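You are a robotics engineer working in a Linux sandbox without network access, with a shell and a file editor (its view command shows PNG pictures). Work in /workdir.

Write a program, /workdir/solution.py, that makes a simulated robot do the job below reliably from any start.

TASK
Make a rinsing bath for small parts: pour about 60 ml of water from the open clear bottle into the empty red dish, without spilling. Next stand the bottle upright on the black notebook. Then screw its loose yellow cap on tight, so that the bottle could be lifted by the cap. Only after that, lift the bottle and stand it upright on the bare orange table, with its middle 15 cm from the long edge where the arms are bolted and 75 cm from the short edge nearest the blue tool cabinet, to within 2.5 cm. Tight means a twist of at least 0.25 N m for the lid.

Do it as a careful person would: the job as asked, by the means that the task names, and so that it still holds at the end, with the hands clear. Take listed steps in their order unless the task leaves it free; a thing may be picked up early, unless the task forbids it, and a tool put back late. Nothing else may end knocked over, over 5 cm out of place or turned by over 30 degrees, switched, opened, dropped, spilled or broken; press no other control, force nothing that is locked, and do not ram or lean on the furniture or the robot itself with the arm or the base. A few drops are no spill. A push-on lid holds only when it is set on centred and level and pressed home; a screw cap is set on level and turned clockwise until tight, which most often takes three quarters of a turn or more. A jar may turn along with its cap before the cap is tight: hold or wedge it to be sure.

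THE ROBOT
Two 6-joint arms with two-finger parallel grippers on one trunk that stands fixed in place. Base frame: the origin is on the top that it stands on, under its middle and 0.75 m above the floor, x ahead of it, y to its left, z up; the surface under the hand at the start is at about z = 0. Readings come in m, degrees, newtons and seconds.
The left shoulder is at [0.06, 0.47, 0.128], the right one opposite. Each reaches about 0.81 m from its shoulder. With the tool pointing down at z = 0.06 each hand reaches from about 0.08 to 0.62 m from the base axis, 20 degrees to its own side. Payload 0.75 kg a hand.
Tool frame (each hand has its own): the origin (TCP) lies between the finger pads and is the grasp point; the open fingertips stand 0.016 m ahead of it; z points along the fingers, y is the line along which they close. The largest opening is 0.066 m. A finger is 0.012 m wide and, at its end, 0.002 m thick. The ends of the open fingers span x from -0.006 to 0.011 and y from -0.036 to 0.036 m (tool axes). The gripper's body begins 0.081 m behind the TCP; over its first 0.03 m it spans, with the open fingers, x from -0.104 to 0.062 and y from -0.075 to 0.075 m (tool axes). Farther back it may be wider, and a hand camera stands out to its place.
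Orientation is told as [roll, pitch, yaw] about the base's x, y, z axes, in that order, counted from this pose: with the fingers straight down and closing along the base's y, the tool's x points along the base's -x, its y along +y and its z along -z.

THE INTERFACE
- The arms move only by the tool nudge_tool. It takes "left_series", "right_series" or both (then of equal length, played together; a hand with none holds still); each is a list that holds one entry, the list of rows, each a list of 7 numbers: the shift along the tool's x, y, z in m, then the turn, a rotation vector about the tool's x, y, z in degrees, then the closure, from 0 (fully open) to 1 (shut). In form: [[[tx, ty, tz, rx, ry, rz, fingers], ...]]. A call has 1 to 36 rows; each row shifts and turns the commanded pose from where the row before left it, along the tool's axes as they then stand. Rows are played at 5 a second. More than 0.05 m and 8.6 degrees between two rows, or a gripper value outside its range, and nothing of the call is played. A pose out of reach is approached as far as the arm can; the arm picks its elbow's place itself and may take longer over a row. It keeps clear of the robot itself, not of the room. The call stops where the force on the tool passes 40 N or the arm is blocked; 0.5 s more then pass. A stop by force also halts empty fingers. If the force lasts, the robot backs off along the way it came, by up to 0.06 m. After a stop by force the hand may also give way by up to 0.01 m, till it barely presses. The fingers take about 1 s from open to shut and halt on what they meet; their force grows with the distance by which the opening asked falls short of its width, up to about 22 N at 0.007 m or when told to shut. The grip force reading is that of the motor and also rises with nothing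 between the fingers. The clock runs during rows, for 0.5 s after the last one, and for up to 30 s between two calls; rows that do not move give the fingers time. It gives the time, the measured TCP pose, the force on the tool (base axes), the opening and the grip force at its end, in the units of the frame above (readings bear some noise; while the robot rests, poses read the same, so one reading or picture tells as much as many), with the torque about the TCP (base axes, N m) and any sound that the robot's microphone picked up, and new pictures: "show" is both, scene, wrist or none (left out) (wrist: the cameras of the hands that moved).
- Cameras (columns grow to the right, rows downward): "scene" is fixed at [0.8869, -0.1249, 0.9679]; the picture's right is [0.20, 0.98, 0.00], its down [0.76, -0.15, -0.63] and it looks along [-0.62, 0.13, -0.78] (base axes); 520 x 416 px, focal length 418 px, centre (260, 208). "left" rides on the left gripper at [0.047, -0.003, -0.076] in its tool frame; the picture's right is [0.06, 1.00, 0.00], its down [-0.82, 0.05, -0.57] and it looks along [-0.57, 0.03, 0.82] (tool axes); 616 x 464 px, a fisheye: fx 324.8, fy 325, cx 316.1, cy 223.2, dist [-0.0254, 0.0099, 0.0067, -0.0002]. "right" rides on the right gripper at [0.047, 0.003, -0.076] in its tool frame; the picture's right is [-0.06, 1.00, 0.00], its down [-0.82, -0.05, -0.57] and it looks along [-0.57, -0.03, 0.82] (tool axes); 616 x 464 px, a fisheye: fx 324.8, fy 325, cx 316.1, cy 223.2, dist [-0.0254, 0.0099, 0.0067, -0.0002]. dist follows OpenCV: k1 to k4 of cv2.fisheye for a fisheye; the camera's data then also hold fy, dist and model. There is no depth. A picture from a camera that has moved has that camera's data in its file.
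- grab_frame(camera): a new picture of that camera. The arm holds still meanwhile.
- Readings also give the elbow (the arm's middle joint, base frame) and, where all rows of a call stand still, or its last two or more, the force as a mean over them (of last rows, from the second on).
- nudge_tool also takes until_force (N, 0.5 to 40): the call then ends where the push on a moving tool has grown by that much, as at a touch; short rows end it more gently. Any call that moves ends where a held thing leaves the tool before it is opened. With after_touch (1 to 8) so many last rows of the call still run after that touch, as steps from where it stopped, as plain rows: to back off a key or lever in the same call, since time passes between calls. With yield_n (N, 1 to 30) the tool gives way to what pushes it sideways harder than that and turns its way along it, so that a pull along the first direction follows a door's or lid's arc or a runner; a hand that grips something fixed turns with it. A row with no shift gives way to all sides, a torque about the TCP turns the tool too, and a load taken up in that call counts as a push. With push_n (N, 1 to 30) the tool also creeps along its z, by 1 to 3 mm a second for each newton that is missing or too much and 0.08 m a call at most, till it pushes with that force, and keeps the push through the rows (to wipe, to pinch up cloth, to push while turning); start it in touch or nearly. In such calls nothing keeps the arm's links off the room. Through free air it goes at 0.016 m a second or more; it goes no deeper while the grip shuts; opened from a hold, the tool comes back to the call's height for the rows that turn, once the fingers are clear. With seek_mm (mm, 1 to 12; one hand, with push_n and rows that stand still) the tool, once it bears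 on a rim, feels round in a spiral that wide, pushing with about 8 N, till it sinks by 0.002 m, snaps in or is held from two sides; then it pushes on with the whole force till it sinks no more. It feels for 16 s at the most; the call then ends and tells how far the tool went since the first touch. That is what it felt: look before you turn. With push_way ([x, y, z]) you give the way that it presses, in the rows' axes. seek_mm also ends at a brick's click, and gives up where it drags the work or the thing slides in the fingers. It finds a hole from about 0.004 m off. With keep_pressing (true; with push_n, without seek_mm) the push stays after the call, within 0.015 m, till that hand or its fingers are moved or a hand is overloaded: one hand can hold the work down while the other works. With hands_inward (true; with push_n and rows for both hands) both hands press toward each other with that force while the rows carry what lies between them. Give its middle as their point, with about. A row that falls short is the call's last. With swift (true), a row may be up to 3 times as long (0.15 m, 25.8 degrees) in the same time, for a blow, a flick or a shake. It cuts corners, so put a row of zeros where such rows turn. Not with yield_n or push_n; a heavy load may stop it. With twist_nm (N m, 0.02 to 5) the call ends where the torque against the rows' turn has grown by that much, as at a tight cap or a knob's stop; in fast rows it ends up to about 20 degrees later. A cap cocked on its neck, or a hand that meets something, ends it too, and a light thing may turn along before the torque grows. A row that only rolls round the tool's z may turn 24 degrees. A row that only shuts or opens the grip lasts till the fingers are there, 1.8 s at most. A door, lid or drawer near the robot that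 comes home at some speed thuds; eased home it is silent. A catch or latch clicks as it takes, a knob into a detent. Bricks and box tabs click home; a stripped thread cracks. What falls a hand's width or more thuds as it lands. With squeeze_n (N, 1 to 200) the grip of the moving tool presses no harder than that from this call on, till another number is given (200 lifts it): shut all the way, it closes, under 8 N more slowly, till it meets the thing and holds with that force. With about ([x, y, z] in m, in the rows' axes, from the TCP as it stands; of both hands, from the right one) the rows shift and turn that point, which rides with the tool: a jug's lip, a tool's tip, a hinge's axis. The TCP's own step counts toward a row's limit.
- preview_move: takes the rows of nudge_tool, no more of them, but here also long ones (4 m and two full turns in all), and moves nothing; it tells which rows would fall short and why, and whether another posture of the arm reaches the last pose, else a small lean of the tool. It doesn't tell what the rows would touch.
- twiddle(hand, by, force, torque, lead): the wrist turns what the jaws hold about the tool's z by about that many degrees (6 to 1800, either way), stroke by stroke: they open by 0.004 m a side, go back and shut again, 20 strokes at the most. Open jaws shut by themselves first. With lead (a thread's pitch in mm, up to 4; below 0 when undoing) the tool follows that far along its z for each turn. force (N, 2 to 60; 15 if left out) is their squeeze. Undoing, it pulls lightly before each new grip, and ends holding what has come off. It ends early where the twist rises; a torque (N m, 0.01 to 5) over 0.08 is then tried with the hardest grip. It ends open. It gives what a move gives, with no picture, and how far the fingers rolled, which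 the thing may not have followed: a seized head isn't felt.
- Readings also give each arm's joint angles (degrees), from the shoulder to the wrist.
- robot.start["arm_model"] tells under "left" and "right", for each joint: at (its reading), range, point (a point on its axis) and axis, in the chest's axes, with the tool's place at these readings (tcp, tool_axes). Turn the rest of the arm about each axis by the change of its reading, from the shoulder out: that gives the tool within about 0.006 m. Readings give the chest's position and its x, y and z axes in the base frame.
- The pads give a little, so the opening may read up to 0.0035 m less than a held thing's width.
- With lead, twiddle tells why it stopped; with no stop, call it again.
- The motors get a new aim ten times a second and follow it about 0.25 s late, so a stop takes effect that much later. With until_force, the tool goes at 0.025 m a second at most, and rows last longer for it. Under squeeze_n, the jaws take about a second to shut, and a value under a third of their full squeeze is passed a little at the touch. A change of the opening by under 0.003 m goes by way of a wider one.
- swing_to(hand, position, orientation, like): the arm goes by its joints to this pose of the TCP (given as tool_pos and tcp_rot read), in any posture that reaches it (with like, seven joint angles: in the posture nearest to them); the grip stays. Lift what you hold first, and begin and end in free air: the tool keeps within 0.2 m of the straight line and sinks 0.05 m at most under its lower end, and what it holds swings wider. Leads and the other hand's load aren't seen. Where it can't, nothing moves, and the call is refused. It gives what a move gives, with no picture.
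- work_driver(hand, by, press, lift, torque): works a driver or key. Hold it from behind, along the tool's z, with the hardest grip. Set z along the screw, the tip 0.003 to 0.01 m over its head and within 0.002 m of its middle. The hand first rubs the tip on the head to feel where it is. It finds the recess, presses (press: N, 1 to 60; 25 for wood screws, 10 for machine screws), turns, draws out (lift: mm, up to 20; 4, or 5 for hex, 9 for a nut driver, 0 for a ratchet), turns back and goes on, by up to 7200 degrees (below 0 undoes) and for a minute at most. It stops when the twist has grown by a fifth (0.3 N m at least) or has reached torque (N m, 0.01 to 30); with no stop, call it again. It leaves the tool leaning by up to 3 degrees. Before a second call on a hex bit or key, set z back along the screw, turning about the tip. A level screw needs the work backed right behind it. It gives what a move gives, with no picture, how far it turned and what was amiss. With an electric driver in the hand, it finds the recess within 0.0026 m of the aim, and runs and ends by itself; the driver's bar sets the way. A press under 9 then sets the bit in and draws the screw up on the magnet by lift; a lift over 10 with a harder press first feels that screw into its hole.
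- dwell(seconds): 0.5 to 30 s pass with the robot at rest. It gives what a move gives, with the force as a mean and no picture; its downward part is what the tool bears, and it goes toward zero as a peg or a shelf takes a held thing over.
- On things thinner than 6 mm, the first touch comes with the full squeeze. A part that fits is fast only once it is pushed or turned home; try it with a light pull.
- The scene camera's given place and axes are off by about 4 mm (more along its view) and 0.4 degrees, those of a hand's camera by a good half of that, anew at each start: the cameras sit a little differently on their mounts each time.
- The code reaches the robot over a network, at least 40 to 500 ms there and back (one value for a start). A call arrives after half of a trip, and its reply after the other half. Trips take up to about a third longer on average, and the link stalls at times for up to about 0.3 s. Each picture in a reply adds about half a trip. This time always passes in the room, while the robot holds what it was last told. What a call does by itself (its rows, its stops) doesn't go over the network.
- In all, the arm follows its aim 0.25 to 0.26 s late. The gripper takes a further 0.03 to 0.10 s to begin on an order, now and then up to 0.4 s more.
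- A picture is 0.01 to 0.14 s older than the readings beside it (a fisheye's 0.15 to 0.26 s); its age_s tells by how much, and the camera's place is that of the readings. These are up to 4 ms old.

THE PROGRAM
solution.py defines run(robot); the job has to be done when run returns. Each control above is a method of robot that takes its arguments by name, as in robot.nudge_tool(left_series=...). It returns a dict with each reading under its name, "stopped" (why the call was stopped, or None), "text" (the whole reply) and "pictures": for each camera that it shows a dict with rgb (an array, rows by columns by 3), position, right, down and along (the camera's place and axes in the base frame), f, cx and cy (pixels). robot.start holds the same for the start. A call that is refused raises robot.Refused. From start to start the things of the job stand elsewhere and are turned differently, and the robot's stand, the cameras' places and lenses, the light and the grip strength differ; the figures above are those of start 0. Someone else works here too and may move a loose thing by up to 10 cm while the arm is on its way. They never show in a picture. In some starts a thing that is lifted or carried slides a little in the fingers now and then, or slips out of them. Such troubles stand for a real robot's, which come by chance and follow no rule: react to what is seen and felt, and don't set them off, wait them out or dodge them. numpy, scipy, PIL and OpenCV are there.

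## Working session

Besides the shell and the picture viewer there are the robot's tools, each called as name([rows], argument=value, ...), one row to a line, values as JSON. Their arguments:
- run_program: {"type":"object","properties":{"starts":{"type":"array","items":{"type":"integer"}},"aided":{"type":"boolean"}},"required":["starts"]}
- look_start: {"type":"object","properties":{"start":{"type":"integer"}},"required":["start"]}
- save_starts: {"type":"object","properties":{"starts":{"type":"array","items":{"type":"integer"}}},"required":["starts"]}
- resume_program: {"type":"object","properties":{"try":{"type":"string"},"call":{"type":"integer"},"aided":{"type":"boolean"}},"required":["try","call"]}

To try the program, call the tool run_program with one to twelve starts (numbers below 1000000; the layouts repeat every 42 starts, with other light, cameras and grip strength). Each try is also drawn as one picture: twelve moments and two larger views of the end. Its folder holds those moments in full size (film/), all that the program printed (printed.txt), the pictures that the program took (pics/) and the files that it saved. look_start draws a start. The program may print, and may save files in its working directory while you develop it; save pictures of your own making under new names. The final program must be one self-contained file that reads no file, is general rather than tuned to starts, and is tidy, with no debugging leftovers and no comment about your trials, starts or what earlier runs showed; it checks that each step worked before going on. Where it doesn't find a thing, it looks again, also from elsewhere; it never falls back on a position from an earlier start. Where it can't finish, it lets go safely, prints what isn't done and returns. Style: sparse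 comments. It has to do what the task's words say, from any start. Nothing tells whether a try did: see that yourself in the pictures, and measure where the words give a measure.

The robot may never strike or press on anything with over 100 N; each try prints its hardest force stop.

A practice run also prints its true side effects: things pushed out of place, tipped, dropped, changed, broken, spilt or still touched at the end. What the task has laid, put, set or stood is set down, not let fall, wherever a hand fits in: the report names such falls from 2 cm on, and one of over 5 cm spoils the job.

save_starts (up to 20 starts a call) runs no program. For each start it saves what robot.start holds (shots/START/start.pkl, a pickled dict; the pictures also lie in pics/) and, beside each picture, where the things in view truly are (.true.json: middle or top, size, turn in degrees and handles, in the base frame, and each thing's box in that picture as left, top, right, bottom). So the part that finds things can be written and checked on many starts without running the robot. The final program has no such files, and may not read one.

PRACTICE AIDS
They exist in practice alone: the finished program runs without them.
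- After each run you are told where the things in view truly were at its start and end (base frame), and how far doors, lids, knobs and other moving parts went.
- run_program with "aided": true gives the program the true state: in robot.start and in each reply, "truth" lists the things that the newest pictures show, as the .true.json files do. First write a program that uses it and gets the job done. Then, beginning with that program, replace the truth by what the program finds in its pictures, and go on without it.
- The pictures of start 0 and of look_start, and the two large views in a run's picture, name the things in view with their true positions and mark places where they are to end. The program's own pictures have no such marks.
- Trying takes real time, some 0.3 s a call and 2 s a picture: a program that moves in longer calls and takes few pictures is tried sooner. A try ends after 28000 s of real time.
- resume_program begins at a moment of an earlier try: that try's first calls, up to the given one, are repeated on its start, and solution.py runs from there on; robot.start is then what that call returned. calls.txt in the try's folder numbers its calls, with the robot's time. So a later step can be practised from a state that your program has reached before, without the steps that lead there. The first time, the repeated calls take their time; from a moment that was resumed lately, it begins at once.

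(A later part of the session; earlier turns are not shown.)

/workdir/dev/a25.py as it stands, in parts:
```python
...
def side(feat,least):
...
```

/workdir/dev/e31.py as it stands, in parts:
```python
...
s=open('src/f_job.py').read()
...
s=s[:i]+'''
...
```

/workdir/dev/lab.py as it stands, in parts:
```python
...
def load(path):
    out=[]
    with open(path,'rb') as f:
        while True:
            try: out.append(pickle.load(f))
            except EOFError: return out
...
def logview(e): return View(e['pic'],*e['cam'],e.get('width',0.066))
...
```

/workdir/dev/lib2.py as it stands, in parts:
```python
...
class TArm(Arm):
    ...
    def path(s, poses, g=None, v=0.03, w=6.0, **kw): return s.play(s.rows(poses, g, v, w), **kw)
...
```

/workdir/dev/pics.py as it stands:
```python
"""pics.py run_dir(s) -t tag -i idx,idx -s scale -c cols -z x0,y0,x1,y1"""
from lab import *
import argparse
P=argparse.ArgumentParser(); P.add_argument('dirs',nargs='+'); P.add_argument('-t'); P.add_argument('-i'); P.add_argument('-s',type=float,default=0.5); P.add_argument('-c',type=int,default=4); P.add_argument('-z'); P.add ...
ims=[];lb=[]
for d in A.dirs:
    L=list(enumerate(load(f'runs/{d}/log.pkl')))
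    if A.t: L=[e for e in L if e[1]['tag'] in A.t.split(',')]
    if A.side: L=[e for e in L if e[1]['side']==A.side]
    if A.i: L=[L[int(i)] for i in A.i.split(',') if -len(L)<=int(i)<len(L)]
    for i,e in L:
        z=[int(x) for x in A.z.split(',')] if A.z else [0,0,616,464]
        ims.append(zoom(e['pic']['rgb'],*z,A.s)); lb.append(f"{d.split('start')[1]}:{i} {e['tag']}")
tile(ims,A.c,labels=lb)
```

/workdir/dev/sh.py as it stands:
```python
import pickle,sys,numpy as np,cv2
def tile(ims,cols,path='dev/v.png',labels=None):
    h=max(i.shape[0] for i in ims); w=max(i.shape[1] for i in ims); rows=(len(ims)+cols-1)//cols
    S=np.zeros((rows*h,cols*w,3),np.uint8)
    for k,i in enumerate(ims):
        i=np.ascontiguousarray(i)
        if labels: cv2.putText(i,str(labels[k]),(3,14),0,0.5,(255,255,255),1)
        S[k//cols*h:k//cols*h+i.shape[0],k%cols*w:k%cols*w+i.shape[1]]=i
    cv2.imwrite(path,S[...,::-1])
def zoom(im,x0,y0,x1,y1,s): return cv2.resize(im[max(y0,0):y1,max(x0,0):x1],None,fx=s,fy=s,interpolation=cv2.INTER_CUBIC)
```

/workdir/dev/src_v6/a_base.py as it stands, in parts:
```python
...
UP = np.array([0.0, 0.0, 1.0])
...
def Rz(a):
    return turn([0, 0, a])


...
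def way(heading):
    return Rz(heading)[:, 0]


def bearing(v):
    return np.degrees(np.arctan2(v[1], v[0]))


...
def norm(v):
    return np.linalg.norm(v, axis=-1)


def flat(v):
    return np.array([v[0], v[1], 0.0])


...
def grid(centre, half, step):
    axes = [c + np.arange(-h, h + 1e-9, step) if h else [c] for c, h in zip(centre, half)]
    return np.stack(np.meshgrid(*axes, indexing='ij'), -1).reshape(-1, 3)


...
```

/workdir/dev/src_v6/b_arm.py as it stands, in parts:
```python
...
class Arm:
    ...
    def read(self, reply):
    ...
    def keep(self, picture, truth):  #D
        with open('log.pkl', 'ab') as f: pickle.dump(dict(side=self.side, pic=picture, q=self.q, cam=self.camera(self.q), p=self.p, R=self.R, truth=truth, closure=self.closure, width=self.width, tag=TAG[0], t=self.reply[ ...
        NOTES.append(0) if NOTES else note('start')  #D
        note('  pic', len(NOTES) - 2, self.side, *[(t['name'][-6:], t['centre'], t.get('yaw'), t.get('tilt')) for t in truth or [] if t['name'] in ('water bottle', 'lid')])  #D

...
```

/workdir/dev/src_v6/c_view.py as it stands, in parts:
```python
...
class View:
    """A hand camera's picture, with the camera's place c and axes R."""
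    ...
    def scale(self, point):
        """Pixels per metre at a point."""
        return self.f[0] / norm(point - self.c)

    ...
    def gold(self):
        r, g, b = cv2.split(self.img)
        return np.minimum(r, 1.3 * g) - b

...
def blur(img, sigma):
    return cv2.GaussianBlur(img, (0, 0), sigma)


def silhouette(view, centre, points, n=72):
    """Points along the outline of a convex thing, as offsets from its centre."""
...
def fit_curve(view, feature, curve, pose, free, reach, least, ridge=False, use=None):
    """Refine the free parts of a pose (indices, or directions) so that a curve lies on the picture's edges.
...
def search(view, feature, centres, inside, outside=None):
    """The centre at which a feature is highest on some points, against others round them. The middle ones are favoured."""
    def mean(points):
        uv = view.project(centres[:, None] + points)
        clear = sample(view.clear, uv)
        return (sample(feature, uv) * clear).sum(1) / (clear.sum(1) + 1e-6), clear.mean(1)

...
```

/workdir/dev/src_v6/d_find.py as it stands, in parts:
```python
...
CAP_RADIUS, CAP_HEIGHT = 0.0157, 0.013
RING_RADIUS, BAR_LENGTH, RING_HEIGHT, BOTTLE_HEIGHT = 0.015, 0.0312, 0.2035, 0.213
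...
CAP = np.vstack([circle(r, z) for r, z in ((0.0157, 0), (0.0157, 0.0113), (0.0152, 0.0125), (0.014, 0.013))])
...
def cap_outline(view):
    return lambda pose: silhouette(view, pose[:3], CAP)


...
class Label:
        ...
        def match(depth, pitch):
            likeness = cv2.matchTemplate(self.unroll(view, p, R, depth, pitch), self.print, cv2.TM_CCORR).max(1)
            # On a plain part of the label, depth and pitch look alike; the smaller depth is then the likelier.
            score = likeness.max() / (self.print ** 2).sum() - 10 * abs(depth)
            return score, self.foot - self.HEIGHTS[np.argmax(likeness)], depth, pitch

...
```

```bash
cd /workdir && grep -h -A0 "^END" runs/04[2345]_*/notes.txt | wc -l; for s in 211 213; do echo == $s; awk '/== carry/{f=1} f' runs/045_start$s/notes.txt | grep -v "^  \. " | cut -c1-190 | head -70; done
```

```text
69
== 211
== carry
  pic 71 right ('bottle', [0.005, -0.214, 0.191], 50.0, 2) ('lid', [0.004, -0.211, 0.294], 66.0, 2)
    hold 0.86 height 86.0 depth 0.0 pitch 20.0
  pic 72 right ('bottle', [0.006, -0.209, 0.144], 50.0, 1) ('lid', [0.007, -0.209, 0.248], 66.0, 1)
    hold 0.87 height 86.0 depth 0.0 pitch 20.0
== locate cap
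  pic 73 right ('bottle', [0.009, -0.206, 0.107], 42.0, 0) ('lid', [0.009, -0.206, 0.21], 57.0, 0)
    cap search [ 0.0142 -0.2095  0.2035] 0.07
    cap top [ 0.016  -0.2092  0.2087] 0.64 1.0
on book [-0.3025  0.0295  0.1845]
END [ 0.0122 -0.0038  0.    ] [ 0.0042 -0.2045  0.    ]
FAILED the bottle is not at its place
  pic 74 right ('bottle', [0.009, -0.206, 0.107], 42.0, 0) ('lid', [0.009, -0.206, 0.21], 57.0, 0)
== recover
== locate cap
  pic 75 right ('bottle', [0.009, -0.206, 0.107], 42.0, 0) ('lid', [0.009, -0.206, 0.21], 57.0, 0)
    cap search [ 0.0174 -0.2073  0.2035] 0.07
    cap top [ 0.0179 -0.2102  0.2076] 0.65 1.0
on book [-0.3007  0.0283  0.1845]
== take bottle
  pic 76 right ('bottle', [0.009, -0.206, 0.107], 42.0, 0) ('lid', [0.009, -0.206, 0.21], 57.0, 0)
    cap side [0.01  0.    0.002] 125.66
    cap side fit [0.003  0.0013 0.0015] 0.93
  pic 77 right ('bottle', [0.009, -0.206, 0.107], 42.0, 0) ('lid', [0.009, -0.206, 0.21], 57.0, 0)
    cap side [0.002 0.    0.004] 112.69
    cap side fit [-0.0022  0.0005  0.0028] 0.91
  pic 78 right ('bottle', [0.008, -0.206, 0.107], 41.0, 0) ('lid', [0.008, -0.206, 0.21], 57.0, 0)
  pic 79 right ('bottle', [0.005, -0.208, 0.13], 41.0, 1) ('lid', [0.006, -0.206, 0.234], 57.0, 1)
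    hold 0.97 height 86.0 depth 0.0 pitch 20.0
  pic 80 right ('bottle', [0.004, -0.207, 0.197], 41.0, 1) ('lid', [0.006, -0.206, 0.3], 57.0, 1)
    hold 0.97 height 86.0 depth 0.0 pitch 20.0
== carry
  pic 81 right ('bottle', [-0.018, -0.202, 0.2], 46.0, 0) ('lid', [-0.017, -0.201, 0.303], 62.0, 0)
    hold 0.97 height 86.0 depth 0.0 pitch 20.0
  pic 82 right ('bottle', [-0.013, -0.198, 0.147], 45.0, 0) ('lid', [-0.013, -0.198, 0.25], 61.0, 0)
    hold 0.98 height 86.0 depth 0.0 pitch 20.0
== locate cap
  pic 83 right ('bottle', [-0.009, -0.195, 0.107], 42.0, 0) ('lid', [-0.009, -0.195, 0.21], 58.0, 0)
    cap search [-0.0034 -0.1948  0.2035] 0.07
    cap top [-0.0016 -0.1963  0.208 ] 0.61 1.0
on book [-0.3209  0.0418  0.1845]
END [-0.0058  0.0091  0.    ] [ 0.0042 -0.2045  0.    ]
== 213
== carry
  pic 77 right ('bottle', [0.05, -0.255, 0.187], -180.0, 2) ('lid', [0.053, -0.257, 0.291], 114.0, 2)
    hold 0.85 height 90.5 depth -1.0 pitch 24.0
  pic 78 right ('bottle', [0.048, -0.253, 0.143], -180.0, 1) ('lid', [0.046, -0.252, 0.247], 114.0, 1)
    hold 0.8 height 90.5 depth -1.0 pitch 24.0
== locate cap
  pic 79 right ('bottle', [0.058, -0.258, 0.107], 159.0, 0) ('lid', [0.058, -0.258, 0.21], 93.0, 0)
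    cap search [ 0.0686 -0.2579  0.2035] 0.07
    cap top [ 0.0652 -0.2599  0.2077] 0.64 1.0
on book [0.2469 0.2583 0.1845]
END [ 0.0129 -0.0064  0.    ] [ 0.0526 -0.2529  0.    ]
FAILED the bottle is not at its place
  pic 80 right ('bottle', [0.058, -0.258, 0.107], 159.0, 0) ('lid', [0.058, -0.258, 0.21], 93.0, 0)
== recover
== locate cap
  pic 81 right ('bottle', [0.058, -0.258, 0.107], 159.0, 0) ('lid', [0.058, -0.258, 0.21], 93.0, 0)
    cap search [ 0.0635 -0.2583  0.2035] 0.07
    cap top [ 0.0655 -0.2602  0.2064] 0.67 1.0
on book [0.2464 0.2585 0.1845]
== take bottle
  pic 82 right ('bottle', [0.058, -0.258, 0.107], 159.0, 0) ('lid', [0.058, -0.258, 0.21], 93.0, 0)
    cap side [0.012 0.002 0.002] 111.34
    cap side fit [0.0037 0.0016 0.0011] 1.0
  pic 83 right ('bottle', [0.058, -0.258, 0.107], 159.0, 0) ('lid', [0.058, -0.258, 0.21], 93.0, 0)
    cap side [0.008 0.    0.004] 109.34
    cap side fit [-0.0014 -0.0003  0.0024] 0.86
  pic 84 right ('bottle', [0.06, -0.257, 0.107], 158.0, 0) ('lid', [0.06, -0.257, 0.21], 92.0, 0)
  pic 85 right ('bottle', [0.057, -0.259, 0.131], 157.0, 1) ('lid', [0.059, -0.256, 0.234], 91.0, 1)
    hold 0.98 height 86.0 depth 0.0 pitch 20.0
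  pic 86 right ('bottle', [0.049, -0.253, 0.152], 152.0, 1) ('lid', [0.048, -0.252, 0.256], 86.0, 1)
    hold 0.31 height 77.5 depth 0.0 pitch 28.0
FAILED the bottle has slid in the fingers
  pic 87 right ('bottle', [0.049, -0.253, 0.153], 152.0, 1) ('lid', [0.048, -0.252, 0.256], 86.0, 1)
== recover
  pic 88 right ('bottle', [0.049, -0.253, 0.153], 152.0, 1) ('lid', [0.048, -0.252, 0.257], 86.0, 1)
    hold 0.31 height 77.5 depth 0.0 pitch 28.0
== locate cap
  pic 89 right ('bottle', [0.058, -0.254, 0.107], 139.0, 0) ('lid', [0.058, -0.254, 0.21], 73.0, 0)
    cap search [ 0.064  -0.2583  0.2035] 0.07
    cap top [ 0.0642 -0.2555  0.2068] 0.64 1.0
on book [0.2513 0.2571 0.1845]
== take bottle
  pic 90 right ('bottle', [0.058, -0.254, 0.107], 139.0, 0) ('lid', [0.058, -0.254, 0.21], 73.0, 0)
    cap side [0.012 0.002 0.002] 110.6
    cap side fit [0.0032 0.0019 0.0012] 1.0
  pic 91 right ('bottle', [0.058, -0.254, 0.107], 139.0, 0) ('lid', [0.058, -0.254, 0.21], 73.0, 0)
    cap side [0.004 0.    0.002] 112.14
    cap side fit [-0.0018 -0.0002  0.0022] 0.84
  pic 92 right ('bottle', [0.058, -0.254, 0.107], 140.0, 0) ('lid', [0.058, -0.254, 0.21], 74.0, 0)
  pic 93 right ('bottle', [0.054, -0.257, 0.13], 140.0, 2) ('lid', [0.056, -0.254, 0.233], 74.0, 2)
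    hold 0.96 height 86.0 depth 0.0 pitch 20.0
  pic 94 right ('bottle', [0.055, -0.256, 0.193], 140.0, 2) ('lid', [0.058, -0.253, 0.297], 74.0, 2)
    hold 0.94 height 86.0 depth 0.0 pitch 20.0
== carry
  pic 95 right ('bottle', [0.038, -0.248, 0.196], 141.0, 1) ('lid', [0.039, -0.247, 0.299], 75.0, 1)
    hold 0.95 height 86.0 depth 0.0 pitch 20.0
  pic 96 right ('bottle', [0.038, -0.248, 0.145], 140.0, 1) ('lid', [0.039, -0.247, 0.249], 74.0, 1)
    hold 0.96 height 86.0 depth 0.0 pitch 20.0
== locate cap
  pic 97 right ('bottle', [0.045, -0.25, 0.107], 125.0, 0) ('lid', [0.045, -0.25, 0.21], 59.0, 0)
    cap search [ 0.0536 -0.2505  0.2035] 0.07
    cap top [ 0.0523 -0.2504  0.2028] 0.62 1.0
on book [0.2612 0.2653 0.1845]
END [-0.0004  0.0024  0.    ] [ 0.0526 -0.2529  0.    ]
```

```bash
cd /workdir && python dev/pics.py 045_start216 -i 48,62,76,89 -s 2 -c 4 -z 230,110,390,260 && cat > dev/margins.py <<'E'
import glob,re,sys,collections,numpy as np
D=collections.defaultdict(list)
for d in sorted(sum((glob.glob(f'runs/{p}_*') for p in sys.argv[1:]),[])):
    try: L=open(d+'/notes.txt').read().split('\n')
    except OSError: continue
    tag=side=''
    for i,l in enumerate(L):
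        if l.startswith('=='): tag=l[3:]
        if l.startswith('  pic'): side=l.split()[2][0]
        m=re.match(r'    (cap top|cap side fit|cap side|cap search|cap|ring search|ring|dish search|dish|book search|book|bar|edge|hold) (?=[\[\d-])(.*)',l)
        if not m: continue
        k,rest=m.groups()
        if k=='bar': v=[min(map(float,rest.split('[')[-1].strip('] ').split()))]
        elif k in('edge','hold'): v=[float(rest.split()[0])]
        else: v=[float(x) for x in rest.split(']')[-1].split()][-2 if 'search' not in k else -1:]
        held='*' if L[i+1].startswith('SEE CAP') else ''
        if tag=='survey' and k!='edge': continue
        D[(k+held,tag,side)].append(v)
for k in sorted(D):
    a=np.array(D[k]); print(k,len(a),*[np.percentile(a[:,j],[0,1,5,50]).round(3) for j in range(a.shape[1])])
E
python dev/margins.py 041 042 043 045
```

```text
('bar', 'take bottle', 'r') 88 [3.2   3.809 5.035 7.4  ]
('book', 'locate notebook', 'r') 97 [1. 1. 1. 1.] [0.5  0.51 0.54 0.67]
('book', 'notebook', 'l') 39 [0.82 0.82 0.82 0.99] [0.48  0.484 0.499 0.68 ]
('book', 'sight', 'l') 43 [0.82  0.82  0.823 0.99 ] [0.54  0.54  0.561 0.75 ]
('book search', 'locate notebook', 'r') 97 [0.21  0.22  0.238 0.26 ]
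('book search', 'sight', 'l') 44 [0.09  0.116 0.162 0.22 ]
('cap', 'locate cap', 'r') 50 [1. 1. 1. 1.] [0.94 0.95 1.   1.  ]
('cap', 'take cap', 'r') 336 [0.76 0.85 0.89 1.  ] [0.86 0.88 0.9  0.97]
('cap search', 'locate cap', 'r') 152 [0.02  0.035 0.06  0.07 ]
('cap search', 'take cap', 'r') 50 [0.07 0.07 0.07 0.07]
('cap search', 'tighten', 'r') 85 [0.05 0.05 0.06 0.07]
('cap side', 'take bottle', 'r') 100 [ 21.52   23.282  44.854 115.365]
('cap side fit', 'take bottle', 'r') 100 [0.    0.356 0.559 0.88 ]
('cap top', 'locate cap', 'r') 100 [0.25  0.26  0.489 0.53 ] [0.51  0.54  0.609 1.   ]
('cap top', 'tighten', 'r') 85 [0.4   0.551 0.58  0.6  ] [0.57  0.578 0.914 1.   ]
('cap top*', 'screw', 'r') 76 [0.28  0.28  0.29  0.325] [0.79  0.828 0.85  1.   ]
('cap*', 'on neck', 'r') 53 [0.62 0.62 0.62 0.71] [0.89 0.89 0.9  0.96]
('cap*', 'seat cap', 'r') 40 [0.6   0.6   0.61  0.685] [0.7  0.77 0.88 0.95]
('cap*', 'take cap', 'r') 98 [0.6  0.6  0.61 0.68] [0.83  0.869 0.889 0.94 ]
('dish', 'locate dish', 'r') 44 [1. 1. 1. 1.] [1. 1. 1. 1.]
('dish', 'pour', 'l') 376 [0.75  0.775 0.857 1.   ] [0.95 0.97 0.99 1.  ]
('dish', 'sight', 'l') 44 [0.81  0.814 0.83  1.   ] [0.98  0.984 0.99  1.   ]
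('dish search', 'locate dish', 'r') 44 [0.29 0.29 0.29 0.3 ]
('dish search', 'pour', 'l') 336 [0.22  0.23  0.25  0.265]
('dish search', 'sight', 'l') 44 [0.14  0.183 0.242 0.28 ]
('edge', 'survey', 'r') 80 [0.008 0.009 0.01  0.013]
('hold', 'carry', 'r') 80 [0.67  0.686 0.72  0.84 ]
('hold', 'notebook', 'r') 80 [0.61  0.618 0.67  0.77 ]
('hold', 'pour', 'r') 336 [0.54 0.55 0.63 0.74]
('hold', 'recover', 'r') 10 [0.2  0.2  0.2  0.29]
('hold', 'take bottle', 'r') 179 [0.19  0.223 0.695 0.92 ]
('ring', 'locate bottle', 'r') 104 [0.4   0.49  0.532 0.64 ] [0.22  0.25  0.596 0.93 ]
('ring', 'on neck', 'r') 48 [0.    0.136 0.297 0.38 ] [0.    0.404 0.934 1.   ]
('ring', 'seat cap', 'r') 152 [0.44 0.46 0.5  0.6 ] [0.75 0.8  0.87 1.  ]
('ring search', 'locate bottle', 'r') 104 [0.044 0.045 0.047 0.063]
('ring search', 'on neck', 'r') 2 [0.079 0.079 0.079 0.08 ]
('ring search', 'seat cap', 'r') 38 [0.041 0.041 0.042 0.056]
```

View /workdir/dev/v.png

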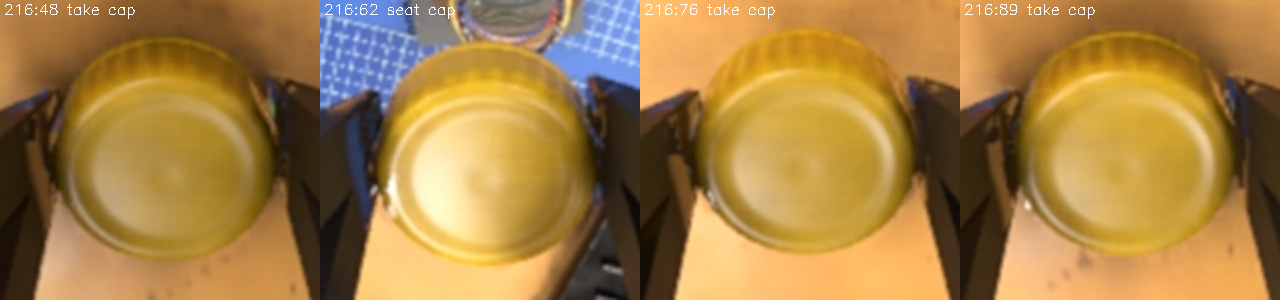

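```bash
cd /workdir && cat > dev/thin.py <<'E'
import glob,re,sys,numpy as np
for d in sorted(sum((glob.glob(f'runs/{p}_*') for p in sys.argv[1:]),[])):
    L=open(d+'/notes.txt').read().split('\n'); tag=pic=''
    for i,l in enumerate(L):
        if l.startswith('=='): tag=l[3:]
        if l.startswith('  pic'): pic=l.split()[1]+l.split()[2][0]
        m=re.match(r'    (cap top|cap side fit|cap side|cap search|ring|book search|book) (?=[\[\d-])(.*)',l)
        if not m or tag=='survey': continue
        k,rest=m.groups(); v=[float(x) for x in rest.split(']')[-1].split()]
        bad={'cap top':v[-1]<0.88 and tag!='screw','cap side fit':v[-1]<0.68,'cap side':v[-1]<55,'cap search':v[-1]<0.045,'ring':v[-1]<0.7,'book search':v[-1]<(0.23 if 'r' in pic else 0.14),'book':v[-1]<0.51}[k]
        if bad: print(d[5:].replace('_start','/'),pic,tag,'|',k,rest[:80],'FAILED' if 'FAILED' in ''.join(L[i+1:i+3]) else '')
E
python dev/thin.py 041 042 043 045; echo; for p in 042 043 045; do for d in runs/${p}_*; do awk '/== survey/{f=1} /^calib/{f=0} f&&/book search/{s=$NF; getline n; print s, (n ~ /book \[/ ? "fit" : "none")}' $d/notes.txt; done; done | sort | uniq -c | tr '\n' ';'
```

```text
041/23 70r locate cap | cap top [ 0.4144 -0.4198  0.2225] 0.26 0.63 
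041/23 71r locate cap | cap search [ 0.4144 -0.4498  0.2225] 0.02 
041/23 72r locate cap | cap top [ 0.574  -0.3618  0.2225] 0.51 0.51 
041/23 73r locate cap | cap top [ 0.5481 -0.3723  0.2225] 0.5 0.61 
041/23 74r locate cap | cap top [ 0.4033 -0.2944  0.2075] 0.5 0.64 
041/23 75r locate cap | cap top [ 0.3913 -0.3075  0.2075] 0.51 0.7 
041/23 77r take bottle | cap side [-0.012  0.     0.014] 41.03 FAILED
041/23 77r take bottle | cap side fit [ 0.0097 -0.0016  0.0254] 0.52 FAILED
041/23 79r locate cap | cap top [ 0.4003 -0.3147  0.2075] 0.53 0.61 
041/23 80r take bottle | cap side [0.    0.02  0.006] 45.26 
041/23 81r take bottle | cap side [ 0.    -0.002  0.008] 44.9 
041/23 87r locate cap | cap top [ 0.4253 -0.4305  0.2075] 0.25 0.67 
041/23 90r take bottle | cap side [-0.01   0.     0.004] 43.97 FAILED
041/23 90r take bottle | cap side fit [-0.0167  0.0001  0.0039] 0.53 FAILED
041/23 92r locate cap | cap top [ 0.4266 -0.4329  0.2075] 0.47 0.59 
041/23 93r locate cap | cap search [ 0.4266 -0.4629  0.2075] 0.02 
041/23 94r locate cap | cap top [ 0.4126 -0.4635  0.2075] 0.39 0.64 
041/23 95r locate cap | cap top [ 0.4491 -0.48    0.2075] 0.53 0.55 
041/23 96r take bottle | cap side [-0.004  0.016 -0.014] 21.52 FAILED
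041/23 96r take bottle | cap side fit [-0.0648  0.0028 -0.0122] 0.0 FAILED
041/23 98r locate cap | cap top [ 0.3906 -0.2942  0.2075] 0.5 0.67 
041/23 99r locate cap | cap top [ 0.3805 -0.3142  0.2075] 0.53 0.66 
041/23 101r take bottle | cap side [ 0.006 -0.004  0.008] 42.82 FAILED
041/23 101r take bottle | cap side fit [-0.004  -0.0032  0.0064] 0.4 FAILED
041/23 103r locate cap | cap top [ 0.4261 -0.4305  0.2075] 0.51 0.57 
041/23 104r locate cap | cap top [ 0.4353 -0.4629  0.2075] 0.51 0.54 
041/23 105r take bottle | cap side [-0.012  0.014 -0.014] 23.3 FAILED
041/23 105r take bottle | cap side fit [-0.0205  0.0128 -0.0141] 0.36 FAILED
041/24 61r tighten | cap top [ 0.4134 -0.3739  0.2278] 0.61 0.7 
041/24 62r tighten | cap top [ 0.4133 -0.3737  0.2278] 0.6 0.58 
041/41 67r tighten | cap top [ 0.4132 -0.278   0.2289] 0.62 0.8 
041/41 68r tighten | cap top [ 0.4132 -0.2783  0.2289] 0.61 0.57 
042/107 60r locate bottle | ring [ 0.4164 -0.4145  0.2225] 0.5 0.22 
042/107 61r locate bottle | ring [ 0.4122 -0.4486  0.2225] 0.71 0.25 
042/119 37l notebook | book [ 0.5382 -0.3186 -0.0366  0.      0.     95.789 ] 0.92 0.48 
042/131 101r locate bottle | ring [ 0.4961 -0.2803  0.2225] 0.56 0.65 
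043/1 42r locate bottle | ring [ 0.4198 -0.4011  0.2225] 0.58 0.26 
043/1 43r locate bottle | ring [ 0.4158 -0.466   0.2225] 0.49 0.63 
043/1 44r locate bottle | ring [ 0.4312 -0.4765  0.2225] 0.72 0.29 
043/16 10l sight | book search [ 0.4728 -0.2611  0.019 ] 146.79695080321315 0.09 
043/33 8r locate notebook | book [  0.4696  -0.2657   0.019    0.       0.     122.0991] 1.0 0.5 
043/33 37l notebook | book [  0.5043  -0.3117  -0.0359   0.       0.     119.5571] 1.0 0.5 
043/5 39l notebook | book [ 0.4694 -0.2713 -0.0099  0.      0.     49.9976] 1.0 0.49 
043/7 37r locate notebook | book search [ 0.4766 -0.4216  0.019 ] 120 0.21 
043/7 55r on neck | ring [ 0.4763 -0.4139  0.2242] 0.0 0.0 
045/211 36r locate bottle | ring [ 0.4203 -0.3976  0.2225] 0.51 0.27 
045/211 37r locate bottle | ring [ 0.4152 -0.4694  0.2225] 0.4 0.59 
045/211 67r take bottle | cap side fit [ 0.0116 -0.0018  0.0023] 0.56 
045/222 39r locate notebook | book search [ 0.4561 -0.3129  0.019 ] 72 0.22 

      1 0.08 none;      4 0.1 none;      4 0.11 none;      2 0.12 none;      3 0.13 none;      9 0.14 none;      6 0.15 none;     11 0.16 none;      5 0.17 none;      7 0.18 none;      3 0.19 none;      1 0.2 none;      5 0.21 fit;      5 0.22 fit;     13 0.23 fit;     14 0.24 fit;     20 0.25 fit;     20 0.26 fit;     17 0.27 fit;     29 0.28 fit;     43 0.29 fit;     16 0.3 fit;
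```

```bash
cd /workdir && sed -n '/pic 36 /,/pic 41 /p' runs/045_start211/notes.txt | grep -v "^  \. " | cut -c1-170; sed -n '/pic 66 /,/pic 69 /p' runs/045_start211/notes.txt | grep -v "^  \. " | cut -c1-170;  python dev/pics.py 045_start211 -i 36,37,38,67 -s 1 -c 2
```

```text
  pic 36 right ('bottle', [0.315, -0.26, 0.125], 102.0, 0) ('lid', [0.03, -0.25, 0.007], -90.0, 0)
    ring search [ 0.4209 -0.3985  0.2225] 0.061
    ring [ 0.4203 -0.3976  0.2225] 0.51 0.27
  pic 37 right ('bottle', [0.315, -0.26, 0.125], 102.0, 0) ('lid', [0.03, -0.25, 0.007], -90.0, 0)
    ring search [ 0.4189 -0.4685  0.2225] 0.047
    ring [ 0.4152 -0.4694  0.2225] 0.4 0.59
  pic 38 right ('bottle', [0.315, -0.26, 0.125], 102.0, 0) ('lid', [0.03, -0.25, 0.007], -90.0, 0)
    ring search [ 0.3149 -0.2685  0.2225] 0.071
    ring [ 0.3157 -0.268   0.2225] 0.62 0.84
on book [-0.0011 -0.0185  0.2035]
on book [-0.0011 -0.0185 -0.    ]
== locate cap
  pic 39 right ('bottle', [0.315, -0.26, 0.125], 102.0, 0) ('lid', [0.03, -0.25, 0.007], -90.0, 0)
    cap search [ 0.033  -0.2491  0.    ] 0.07
    cap [ 0.0333 -0.2497  0.    ] 1.0 1.0
== take cap
  pic 40 right ('bottle', [0.315, -0.26, 0.125], 102.0, 0) ('lid', [0.03, -0.25, 0.007], -90.0, 0)
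    cap search [ 0.0333 -0.2497  0.    ] 0.07
    cap [ 0.0356 -0.2505 -0.0012] 1.0 0.99
  pic 41 right ('bottle', [0.315, -0.26, 0.125], 102.0, 0) ('lid', [0.03, -0.25, 0.007], -90.0, 0)
  pic 66 right ('bottle', [0.317, -0.26, 0.125], -14.0, 0) ('lid', [0.317, -0.26, 0.229], 2.0, 0)
    cap side [0.004 0.    0.   ] 139.47
    cap side fit [-0.0017  0.0012 -0.0002] 0.93
  pic 67 right ('bottle', [0.317, -0.26, 0.125], -14.0, 0) ('lid', [0.317, -0.26, 0.229], 2.0, 0)
    cap side [ 0.008 -0.002  0.002] 125.94
    cap side fit [ 0.0116 -0.0018  0.0023] 0.56
  pic 68 right ('bottle', [0.321, -0.261, 0.125], -15.0, 0) ('lid', [0.321, -0.261, 0.229], 1.0, 0)
  pic 69 right ('bottle', [0.317, -0.262, 0.142], -15.0, 2) ('lid', [0.321, -0.262, 0.246], 1.0, 2)
```

View /workdir/dev/v.png

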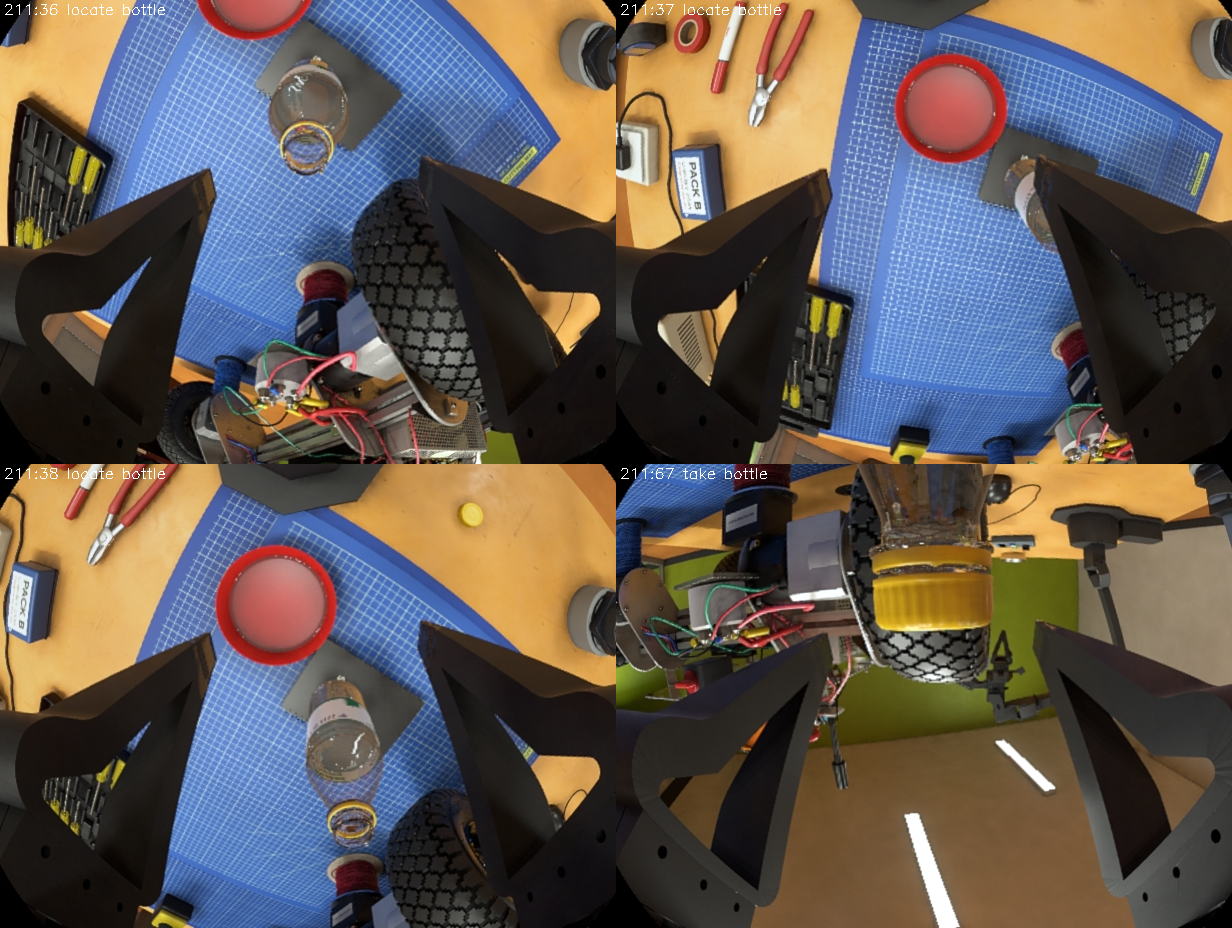

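```bash
cd /workdir && cat > dev/endstat.py <<'E'
import glob,re,sys,numpy as np
R=[]
for d in sorted(sum((glob.glob(f'runs/{p}_*') for p in sys.argv[1:]),[])):
    L=open(d+'/notes.txt').read().split('\n'); b=None
    for l in L:
        m=re.search(r"'bottle', \[([^\]]*)\]",l)
        if m: b=np.array(eval(m.group(1)))[:2]
        if l.startswith('END'):
            miss,goal=[np.array(x.split(),float)[:2] for x in re.findall(r'\[([^\]]*)\]',l)]
            G=np.array([(0.05,-0.25),(0.05,-0.2),(0,-0.2)]); g=G[np.argmin(np.linalg.norm(G-goal,axis=1))]
            R.append(np.r_[miss,b-g,goal-g,goal+miss-b]*1000)
R=np.array(R); n=lambda a:np.linalg.norm(a,axis=1)
for name,a in (('measured',R[:,:2]),('true',R[:,2:4]),('goal err',R[:,4:6]),('place err',R[:,6:]),('true-measured',R[:,2:4]-R[:,:2])):
    print(name,len(a),'mean',a.mean(0).round(1),'sd',a.std(0).round(1),'norm',np.percentile(n(a),[50,90,100]).round(1))
print(R[n(R[:,:2])>10].round(0))
E
python dev/endstat.py 040 041 042 043 045
cat > dev/a30.py <<'E'
import sys; sys.path.insert(0,'dev')
from lab import *
import lab
L=load('runs/045_start211/log.pkl'); e=L[67]; v=logview(e)
print([k for k in e])
near=np.array([0.317,-0.26,0.2225])
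ims=[zoom(np.uint8(np.clip(v.gold(),0,255))[...,None].repeat(3,2),230,50,410,200,3),zoom(e['pic']['rgb'],230,50,410,200,3)]
tile(ims,2)
E
python dev/a30.py
```

```text
measured 47 mean [ 3.3 -2. ] sd [4.8 4.3] norm [ 6.  11.2 19.6]
true 47 mean [ 2.4 -2.9] sd [5.  4.9] norm [ 6.7 11.  17. ]
goal err 47 mean [-0.5 -2.1] sd [7.  2.6] norm [ 6.2 12.2 14.3]
place err 47 mean [ 0.4 -1.1] sd [7.1 2.3] norm [ 7.2 11.5 13.3]
true-measured 47 mean [-0.8 -0.9] sd [1.9 3.4] norm [3.3 5.7 9.7]
[[ 18.  -8.  17.  -1.  -6.   5.  -5.  -2.]
 [  8.  -6.  10. -11. -10.  -2. -11.   3.]
 [  3. -11.   1.  -9.   2.  -3.   4.  -5.]
 [ 11.  -7.  10.  -7.  -2.  -3.  -1.  -3.]
 [  8.  -9.   7.  -6.   3.  -1.   3.  -3.]
 [ 12.  -4.   9.  -6.   4.  -4.   7.  -2.]
 [ -6.   9.  -9.   5.   4.  -4.   7.  -0.]
 [ 13.  -6.   8.  -8.   3.  -3.   8.  -1.]]
['side', 'pic', 'q', 'cam', 'p', 'R', 'truth', 'closure', 'width', 'tag', 't', 'offset', 'lift', 'mount']
```

View /workdir/dev/v.png

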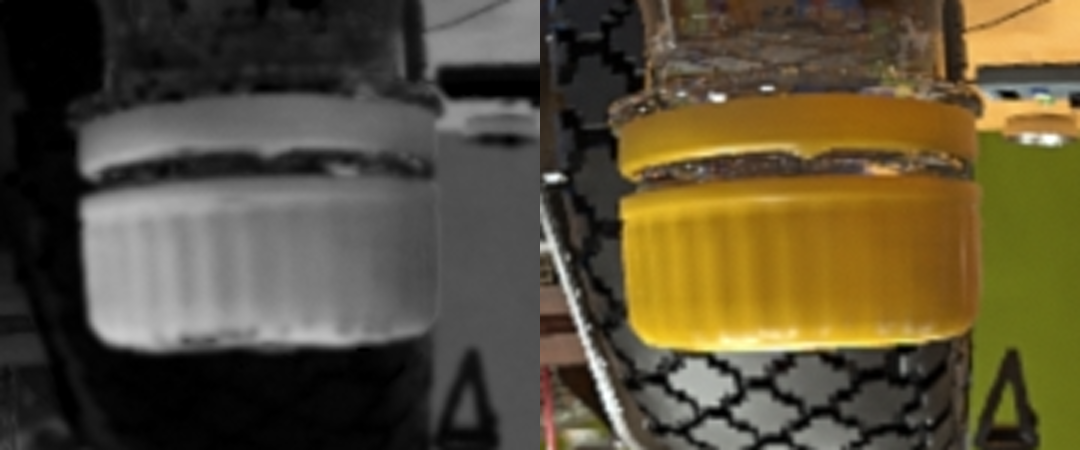

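```bash
cd /workdir && cat > dev/a31.py <<'E'
import sys,os; sys.path.insert(0,'dev')
from lab import *
import lab
C='dev/side.pkl'
if not os.path.exists(C):
    S=[]
    for d in sorted(sum((glob.glob(f'runs/{p}_*') for p in ('040','041','042','043','045')),[])):
        for i,e in enumerate(load(d+'/log.pkl')):
            if e['tag']=='take bottle' and e['closure']==0 and e['p'][2]>0.15 and e['truth']:
                T={t['name']:t for t in e['truth']}
                if 'water bottle' not in T: continue
                b=np.array(T['water bottle']['centre']); capped='lid' in T and T['lid']['centre'][2]>0.1
                h=way(bearing(e['R'][:,2])); back=0.08 if (b-e['p'])@h>0.04 else 0
                near=flat(e['p'])+h*back+UP*(b[2]-0.1065+RING_HEIGHT)
                if norm(flat(near-b))<0.03: S.append((d[5:].replace('_start','/')+f':{i}',e,capped,back,near,b))
    pickle.dump(S,open(C,'wb'))
S=pickle.load(open(C,'rb'))
def g0(self):
    r,g,b=cv2.split(self.img); return np.minimum(r,1.3*g)-b
def mk(k,t):
    def f(self):
        r,g,b=cv2.split(self.img); return np.minimum(r,1.3*g)-b-k*np.maximum(g-t*r,0)
    return f
log=[]
lab.__dict__['note']=lambda *a: log.append(a)
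for name,f in (('old',g0),('2,.85',mk(2,.85)),('3,.85',mk(3,.85)),('3,.9',mk(3,.9)),('4,.92',mk(4,.92)),('2,.8',mk(2,.8))):
    View.gold=f
    for cap in (True,False):
        out=[];fit=[];none=[]
        for n,e,capped,back,near,b in S:
            if capped!=cap: continue
            log.clear(); v=logview(e); r=(find_cap_side if cap else find_ring_side)(v,near)
            fit.append(log[-1][-1] if cap else min(log[-1][-1]))
            if r is None: none.append(n)
            elif back==0: out.append((r-near)@Rz(bearing(near-v.c))*1000)
        out=np.array(out); print(name,'cap' if cap else 'ring',len(fit),'fit',np.percentile(fit,[0,2,10,50]).round(2),'range',np.percentile(out[:,0],[0,5,50,95,100]).round(1),'side',np.percentile(out[:,1],[0,50,100]).round(1),none)
E
python dev/a31.py
```

```text
old cap 118 fit [0.69 0.71 0.77 0.86] range [-11.1  -3.9  -2.2  -0.8   0.5] side [-2.3  0.6  2.5] []
old ring 102 fit [3.2 3.9 5.5 7.4] range [-4.3 -3.8 -1.9 -0.7 -0.1] side [-1.9  0.8  2.6] []
2,.85 cap 118 fit [0.55 0.64 0.69 0.82] range [-11.3  -4.5  -2.4  -1.1   0.1] side [-2.3  0.6  2.5] ['041/23:77', '041/23:80']
2,.85 ring 102 fit [3.2  3.91 6.13 8.3 ] range [-4.5 -4.2 -2.3 -0.9 -0.2] side [-1.9  0.8  2.7] []
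3,.85 cap 118 fit [0.52 0.59 0.67 0.81] range [-11.6  -8.2  -2.6  -1.2   0. ] side [-2.3  0.6  3.5] ['041/23:77', '041/23:80']
3,.85 ring 102 fit [0.   3.8  6.31 8.75] range [-4.6 -4.3 -2.5 -1.  -0.2] side [-1.9  0.8  2.7] ['045/220:13']
3,.9 cap 118 fit [0.56 0.64 0.72 0.84] range [-11.5  -4.5  -2.5  -0.9   0.1] side [-2.3  0.6  2.5] ['041/23:80']
3,.9 ring 102 fit [3.2 3.9 5.5 7.5] range [-4.3 -3.8 -2.  -0.7 -0.2] side [-1.9  0.8  2.7] []
4,.92 cap 118 fit [0.56 0.63 0.72 0.84] range [-14.2 -11.2  -2.6  -0.9   0.2] side [-2.8  0.4  2.5] ['041/23:80']
4,.92 ring 102 fit [3.2 3.9 5.5 7.4] range [-4.3 -3.8 -1.9 -0.7 -0.1] side [-1.9  0.8  2.6] []
2,.8 cap 118 fit [0.6  0.64 0.68 0.83] range [-11.2  -4.6  -2.4  -1.2   0.1] side [-2.3  0.6  2.6] []
2,.8 ring 102 fit [3.6  4.62 7.51 9.75] range [-4.7 -4.3 -2.4 -1.  -0. ] side [-1.8  0.8  2.7] []
```

```bash
cd /workdir && cat > dev/a32.py <<'E'
import sys,os; sys.path.insert(0,'dev')
from lab import *
import lab
S=[s for s in pickle.load(open('dev/side.pkl','rb')) if s[2] and not s[0].startswith('041/23')]
def mk(k,t):
    def f(self):
        r,g,b=cv2.split(self.img); return np.minimum(r,1.3*g)-b-k*np.maximum(g-t*r,0)
    return f
def side(view,near,fars,reach,bl):
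    middle = UP * CAP_HEIGHT / 2; gold=view.gold()
    outline = silhouette(view, near, CAP, 24) - middle
    centres = near + grid([0, 0, 0], [0.012, 0.024, 0.014], 0.002) @ Rz(bearing(near - view.c)).T
    centre, score = search(view, gold, centres, middle + 0.85 * outline, middle + 1.2 * outline[outline[:, 2] > -0.005])
    if bl: gold=blur(gold,bl)
    pose,_,fits=max((fit_curve(view, gold, cap_outline(view), np.r_[view.c+(centre-view.c)*far, 0, 0, 0], range(3), reach * view.scale(near), 3,
                              use=lambda points: points[:, 2] > points[:, 2].min() + 0.002) for far in fars),key=lambda f:f[2])
    return pose[:3],fits
rng=np.random.default_rng(0); P=rng.uniform(-0.002,0.002,(3,3))
for name,f,fars,reach,bl in (('old',mk(0,0),[1],0.003,0),('multi',mk(0,0),[1,0.94,0.88],0.002,0),('multi g',mk(1.5,0.85),[1,0.94,0.88],0.002,0),('multi3',mk(0,0),[1,0.95,0.9,1.05],0.0015,0)):
    View.gold=f; out=[];fit=[];names=[]
    for n,e,capped,back,near,b in S:
        if back: continue
        v=logview(e)
        for p in P:
            r,fits=side(v,near+p,fars,reach,bl); fit.append(fits); out.append((r-near)@Rz(bearing(near-v.c))*1000); names.append(n)
    out=np.array(out); bad=np.abs(out[:,0]+2.2)>3.5
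    print(name,len(fit),'fit',np.percentile(fit,[0,2,10,50]).round(2),'range',np.percentile(out[:,0],[0,5,50,95,100]).round(1),[(names[i],round(out[i,0]),round(fit[i],2)) for i in np.flatnonzero(bad)])
E
time python dev/a32.py
```

```text
old 159 fit [0.56 0.63 0.77 0.86] range [-4.5 -3.9 -2.1 -0.2 11. ] [('043/1:72', 9, np.float64(0.63)), ('043/1:72', 9, np.float64(0.63)), ('045/211:67', 11, np.float64(0.56)), ('045/211:67', 11, np.float64(0.56)), ('045/211:67', 11, np.float64(0.56))]
multi 159 fit [0.72 0.72 0.77 0.86] range [-12.6  -3.9  -2.1  -0.2   7. ] [('041/10:69', 7, np.float64(0.72)), ('042/113:75', 5, np.float64(0.88)), ('042/128:83', -8, np.float64(0.72)), ('043/1:72', -13, np.float64(0.78)), ('045/220:66', 2, np.float64(0.72))]
multi g 159 fit [0.58 0.65 0.7  0.79] range [-11.4  -4.4  -2.3  -0.5   7.1] [('040/23:65', 4, np.float64(0.63)), ('041/10:69', 7, np.float64(0.63)), ('042/122:61', 4, np.float64(0.67)), ('043/1:72', -9, np.float64(0.58)), ('045/219:63', -11, np.float64(0.79)), ('045/219:63', -11, np.float64(0.81))]
multi3 159 fit [0.65 0.72 0.76 0.86] range [-12.7  -3.9  -2.    5.5  10.1] [('041/10:69', 7, np.float64(0.72)), ('041/10:69', 7, np.float64(0.72)), ('042/107:91', -12, np.float64(0.74)), ('042/113:75', 5, np.float64(0.88)), ('042/119:66', 7, np.float64(0.74)), ('042/128:83', -8, np.float64(0.72)), ('043/1:72', 9, np.float64(0.65)), ('043/37:67', 5, np.float64(0.67)), ('045/211:77', 6, np.float64(0.91)), ('045/212:65', 6, np.float64(0.72)), ('045/212:65', 6, np.float64(0.74)), ('045/213:73', -13, np.float64(0.77)), ('045/213:83', 8, np.float64(0.88)), ('045/213:91', 10, np.float64(0.91)), ('045/220:66', 2, np.float64(0.72))]
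real	0m15.667s
user	0m14.224s
sys	0m1.991s
```

```bash
cd /workdir && cat dev/ed.py && sed -n 50,100p src/d_find.py && cat > dev/a32.py <<'E'
import sys,os; sys.path.insert(0,'dev')
from lab import *
import lab
S=[s for s in pickle.load(open('dev/side.pkl','rb')) if s[2] and not s[0].startswith('041/23')]
def side(view,near,fixed):
    middle = UP * CAP_HEIGHT / 2; gold=view.gold()
    outline = silhouette(view, near, CAP, 24) - middle
    axes=Rz(bearing(near - view.c)).T
    centres = near + grid([0, 0, 0], [0 if fixed else 0.012, 0.024, 0.014], 0.002) @ axes
    centre, score = search(view, gold, centres, middle + 0.85 * outline, middle + 1.2 * outline[outline[:, 2] > -0.005])
    pose,_,fits=fit_curve(view, gold, cap_outline(view), np.r_[centre, 0, 0, 0], axes[fixed:], 0.003 * view.scale(near), 3,
                              use=lambda points: points[:, 2] > points[:, 2].min() + 0.002)
    return pose[:3],fits
rng=np.random.default_rng(0); P=rng.uniform(-0.002,0.002,(3,3))
for fixed in (0,1):
  for bk in (0,0.08):
    out=[];fit=[];names=[]
    for n,e,capped,back,near,b in S:
        if back!=bk: continue
        v=logview(e)
        for p in P:
            r,fits=side(v,near+p,fixed); fit.append(fits); out.append((r-near)@Rz(bearing(near-v.c))*1000); names.append(n)
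            if n in('043/1:72','045/211:67'): print('  ',n,out[-1].round(1),round(fits,2))
    out=np.array(out)
    print(fixed,bk,len(fit),'fit',np.percentile(fit,[0,2,10,50]).round(2),'range',np.percentile(out[:,0],[0,5,50,95,100]).round(1),'side',np.percentile(out[:,1],[0,5,50,95,100]).round(1))
E
time python dev/a32.py
```

```text
def sub(f,a,b):
    f='/workdir/'+f; s=open(f).read(); assert s.count(a)>=1,(f,a); open(f,'w').write(s.replace(a,b,1))
def cut(f,a,b,new):
    """replace from the start of a up to (not including) b"""
    f='/workdir/'+f; s=open(f).read(); i=s.index(a); j=s.index(b,i+len(a)); open(f,'w').write(s[:i]+new+s[j:])


def fit_cap(view, centre, free=range(3), reach=8):
    # Off the table, the ceiling hides the inner edge between the cap's top and its paler wall.
    yellow = np.minimum(view.yellow(), 0.1 if centre[2] > RING_HEIGHT else 1)
    pose, seen, fits = fit_curve(view, yellow, cap_outline(view), np.r_[centre, 0, 0, 0], free, reach, 0.006)
    note('    cap', pose[:3], round(seen, 2), round(fits, 2))  #D
    return pose[:3] if seen > 0.6 and fits > 0.6 else None


def fit_cap_top(view, centre, free, least):
    """The cap on the bottle, by the upper part of its outline."""
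    pose, seen, fits = fit_curve(view, view.yellow(), cap_outline(view), np.r_[centre, 0, 0, 0], free, 10, 0.006,
                                 use=lambda points: points[:, 2] > points[:, 2].min() + 0.006)
    note('    cap top', pose[:3], round(seen, 2), round(fits, 2))  #D
    return pose[:3] if seen > 0.25 and fits > least else None


def find_cap(view, near, half, free=(0, 1)):
    """Middle of the cap's underside, on the table or on the bottle."""
    inside = np.vstack([circle(0.012, 0.011, 10), circle(0.005, 0.011, 3)])
    yellow, (r, g, b) = view.yellow(), cv2.split(view.img)
    table = np.median(np.r_[0.04, yellow[(r > 1.15 * g) & (g > 1.3 * b) & (r < 1.6 * g) & (view.clear > 0)]])
    centre, score = search(view, blur(np.clip(yellow - table, 0, 0.075), 1), grid(near, [half, half, 0], 0.003), inside,
                           circle(0.026, 0.011, 12))
    note('    cap search', centre, round(score, 2))  #D
    if score < 0.03:
        return None
    if near[2] < 0.1:
        return fit_cap(view, centre, free)
    found = fit_cap_top(view, centre, range(3), 0.8)
    if found is None or abs(found[2] - near[2]) > 0.028:
        return None
    return view.c + (found - view.c) * (near[2] - view.c[2]) / (found[2] - view.c[2])


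def find_cap_side(view, near):
    """Middle of the cap's underside from about its own height."""
    middle = UP * CAP_HEIGHT / 2
    outline = silhouette(view, near, CAP, 24) - middle
    centres = near + grid([0, 0, 0], [0.012, 0.024, 0.014], 0.002) @ Rz(bearing(near - view.c)).T
    # The ring right under the cap is as yellow, so the lower edge does not count.
    centre, score = search(view, view.gold(), centres, middle + 0.85 * outline, middle + 1.2 * outline[outline[:, 2] > -0.005])
    note('    cap side', (centre - near) @ Rz(bearing(near - view.c)), round(score, 2))  #D
    pose, _, fits = fit_curve(view, view.gold(), cap_outline(view), np.r_[centre, 0, 0, 0], range(3), 0.003 * view.scale(near), 3,
                              use=lambda points: points[:, 2] > points[:, 2].min() + 0.002)
    note('    cap side fit', (pose[:3] - near) @ Rz(bearing(near - view.c)), round(fits, 2))  #D
    return pose[:3] if score > 30 and fits > 0.55 and norm(pose[:3] - near) < 0.03 else None


def ring_band(view, centre):
   043/1:72 [ 8.7 -2.   2.6] 0.63
   043/1:72 [ 8.7 -2.   2.6] 0.63
   043/1:72 [-1.5 -0.1  1.8] 0.72
   045/211:67 [11.  -0.4  2.8] 0.56
   045/211:67 [11.  -0.4  2.8] 0.56
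   045/211:67 [11.  -0.4  2.8] 0.56
0 0 159 fit [0.56 0.63 0.77 0.86] range [-4.5 -3.9 -2.1 -0.2 11. ] side [-2.3 -1.2  0.6  2.5  2.5]
0 0.08 162 fit [0.74 0.76 0.79 0.91] range [-11.2 -10.4  -3.    3.7  14. ] side [-1.6 -0.5  2.4  7.8 10.8]
   043/1:72 [-0.8 -0.2  1.8] 0.77
   043/1:72 [ 0.9 -0.5  2. ] 0.67
   043/1:72 [ 1.  -0.5  2. ] 0.67
   045/211:67 [-0.7  1.5  1.9] 0.7
   045/211:67 [0.8 1.3 2. ] 0.7
   045/211:67 [1.  1.2 2. ] 0.65
1 0 159 fit [0.47 0.52 0.58 0.7 ] range [-1.  -0.7  0.2  1.   2.3] side [-2.4 -1.3  0.5  2.4  2.7]
1 0.08 162 fit [0.51 0.54 0.65 0.86] range [-1.  -0.7  0.2  1.   2.3] side [-1.8 -0.5  2.5  9.  11.4]
real	0m7.869s
user	0m6.978s
sys	0m1.298s
```

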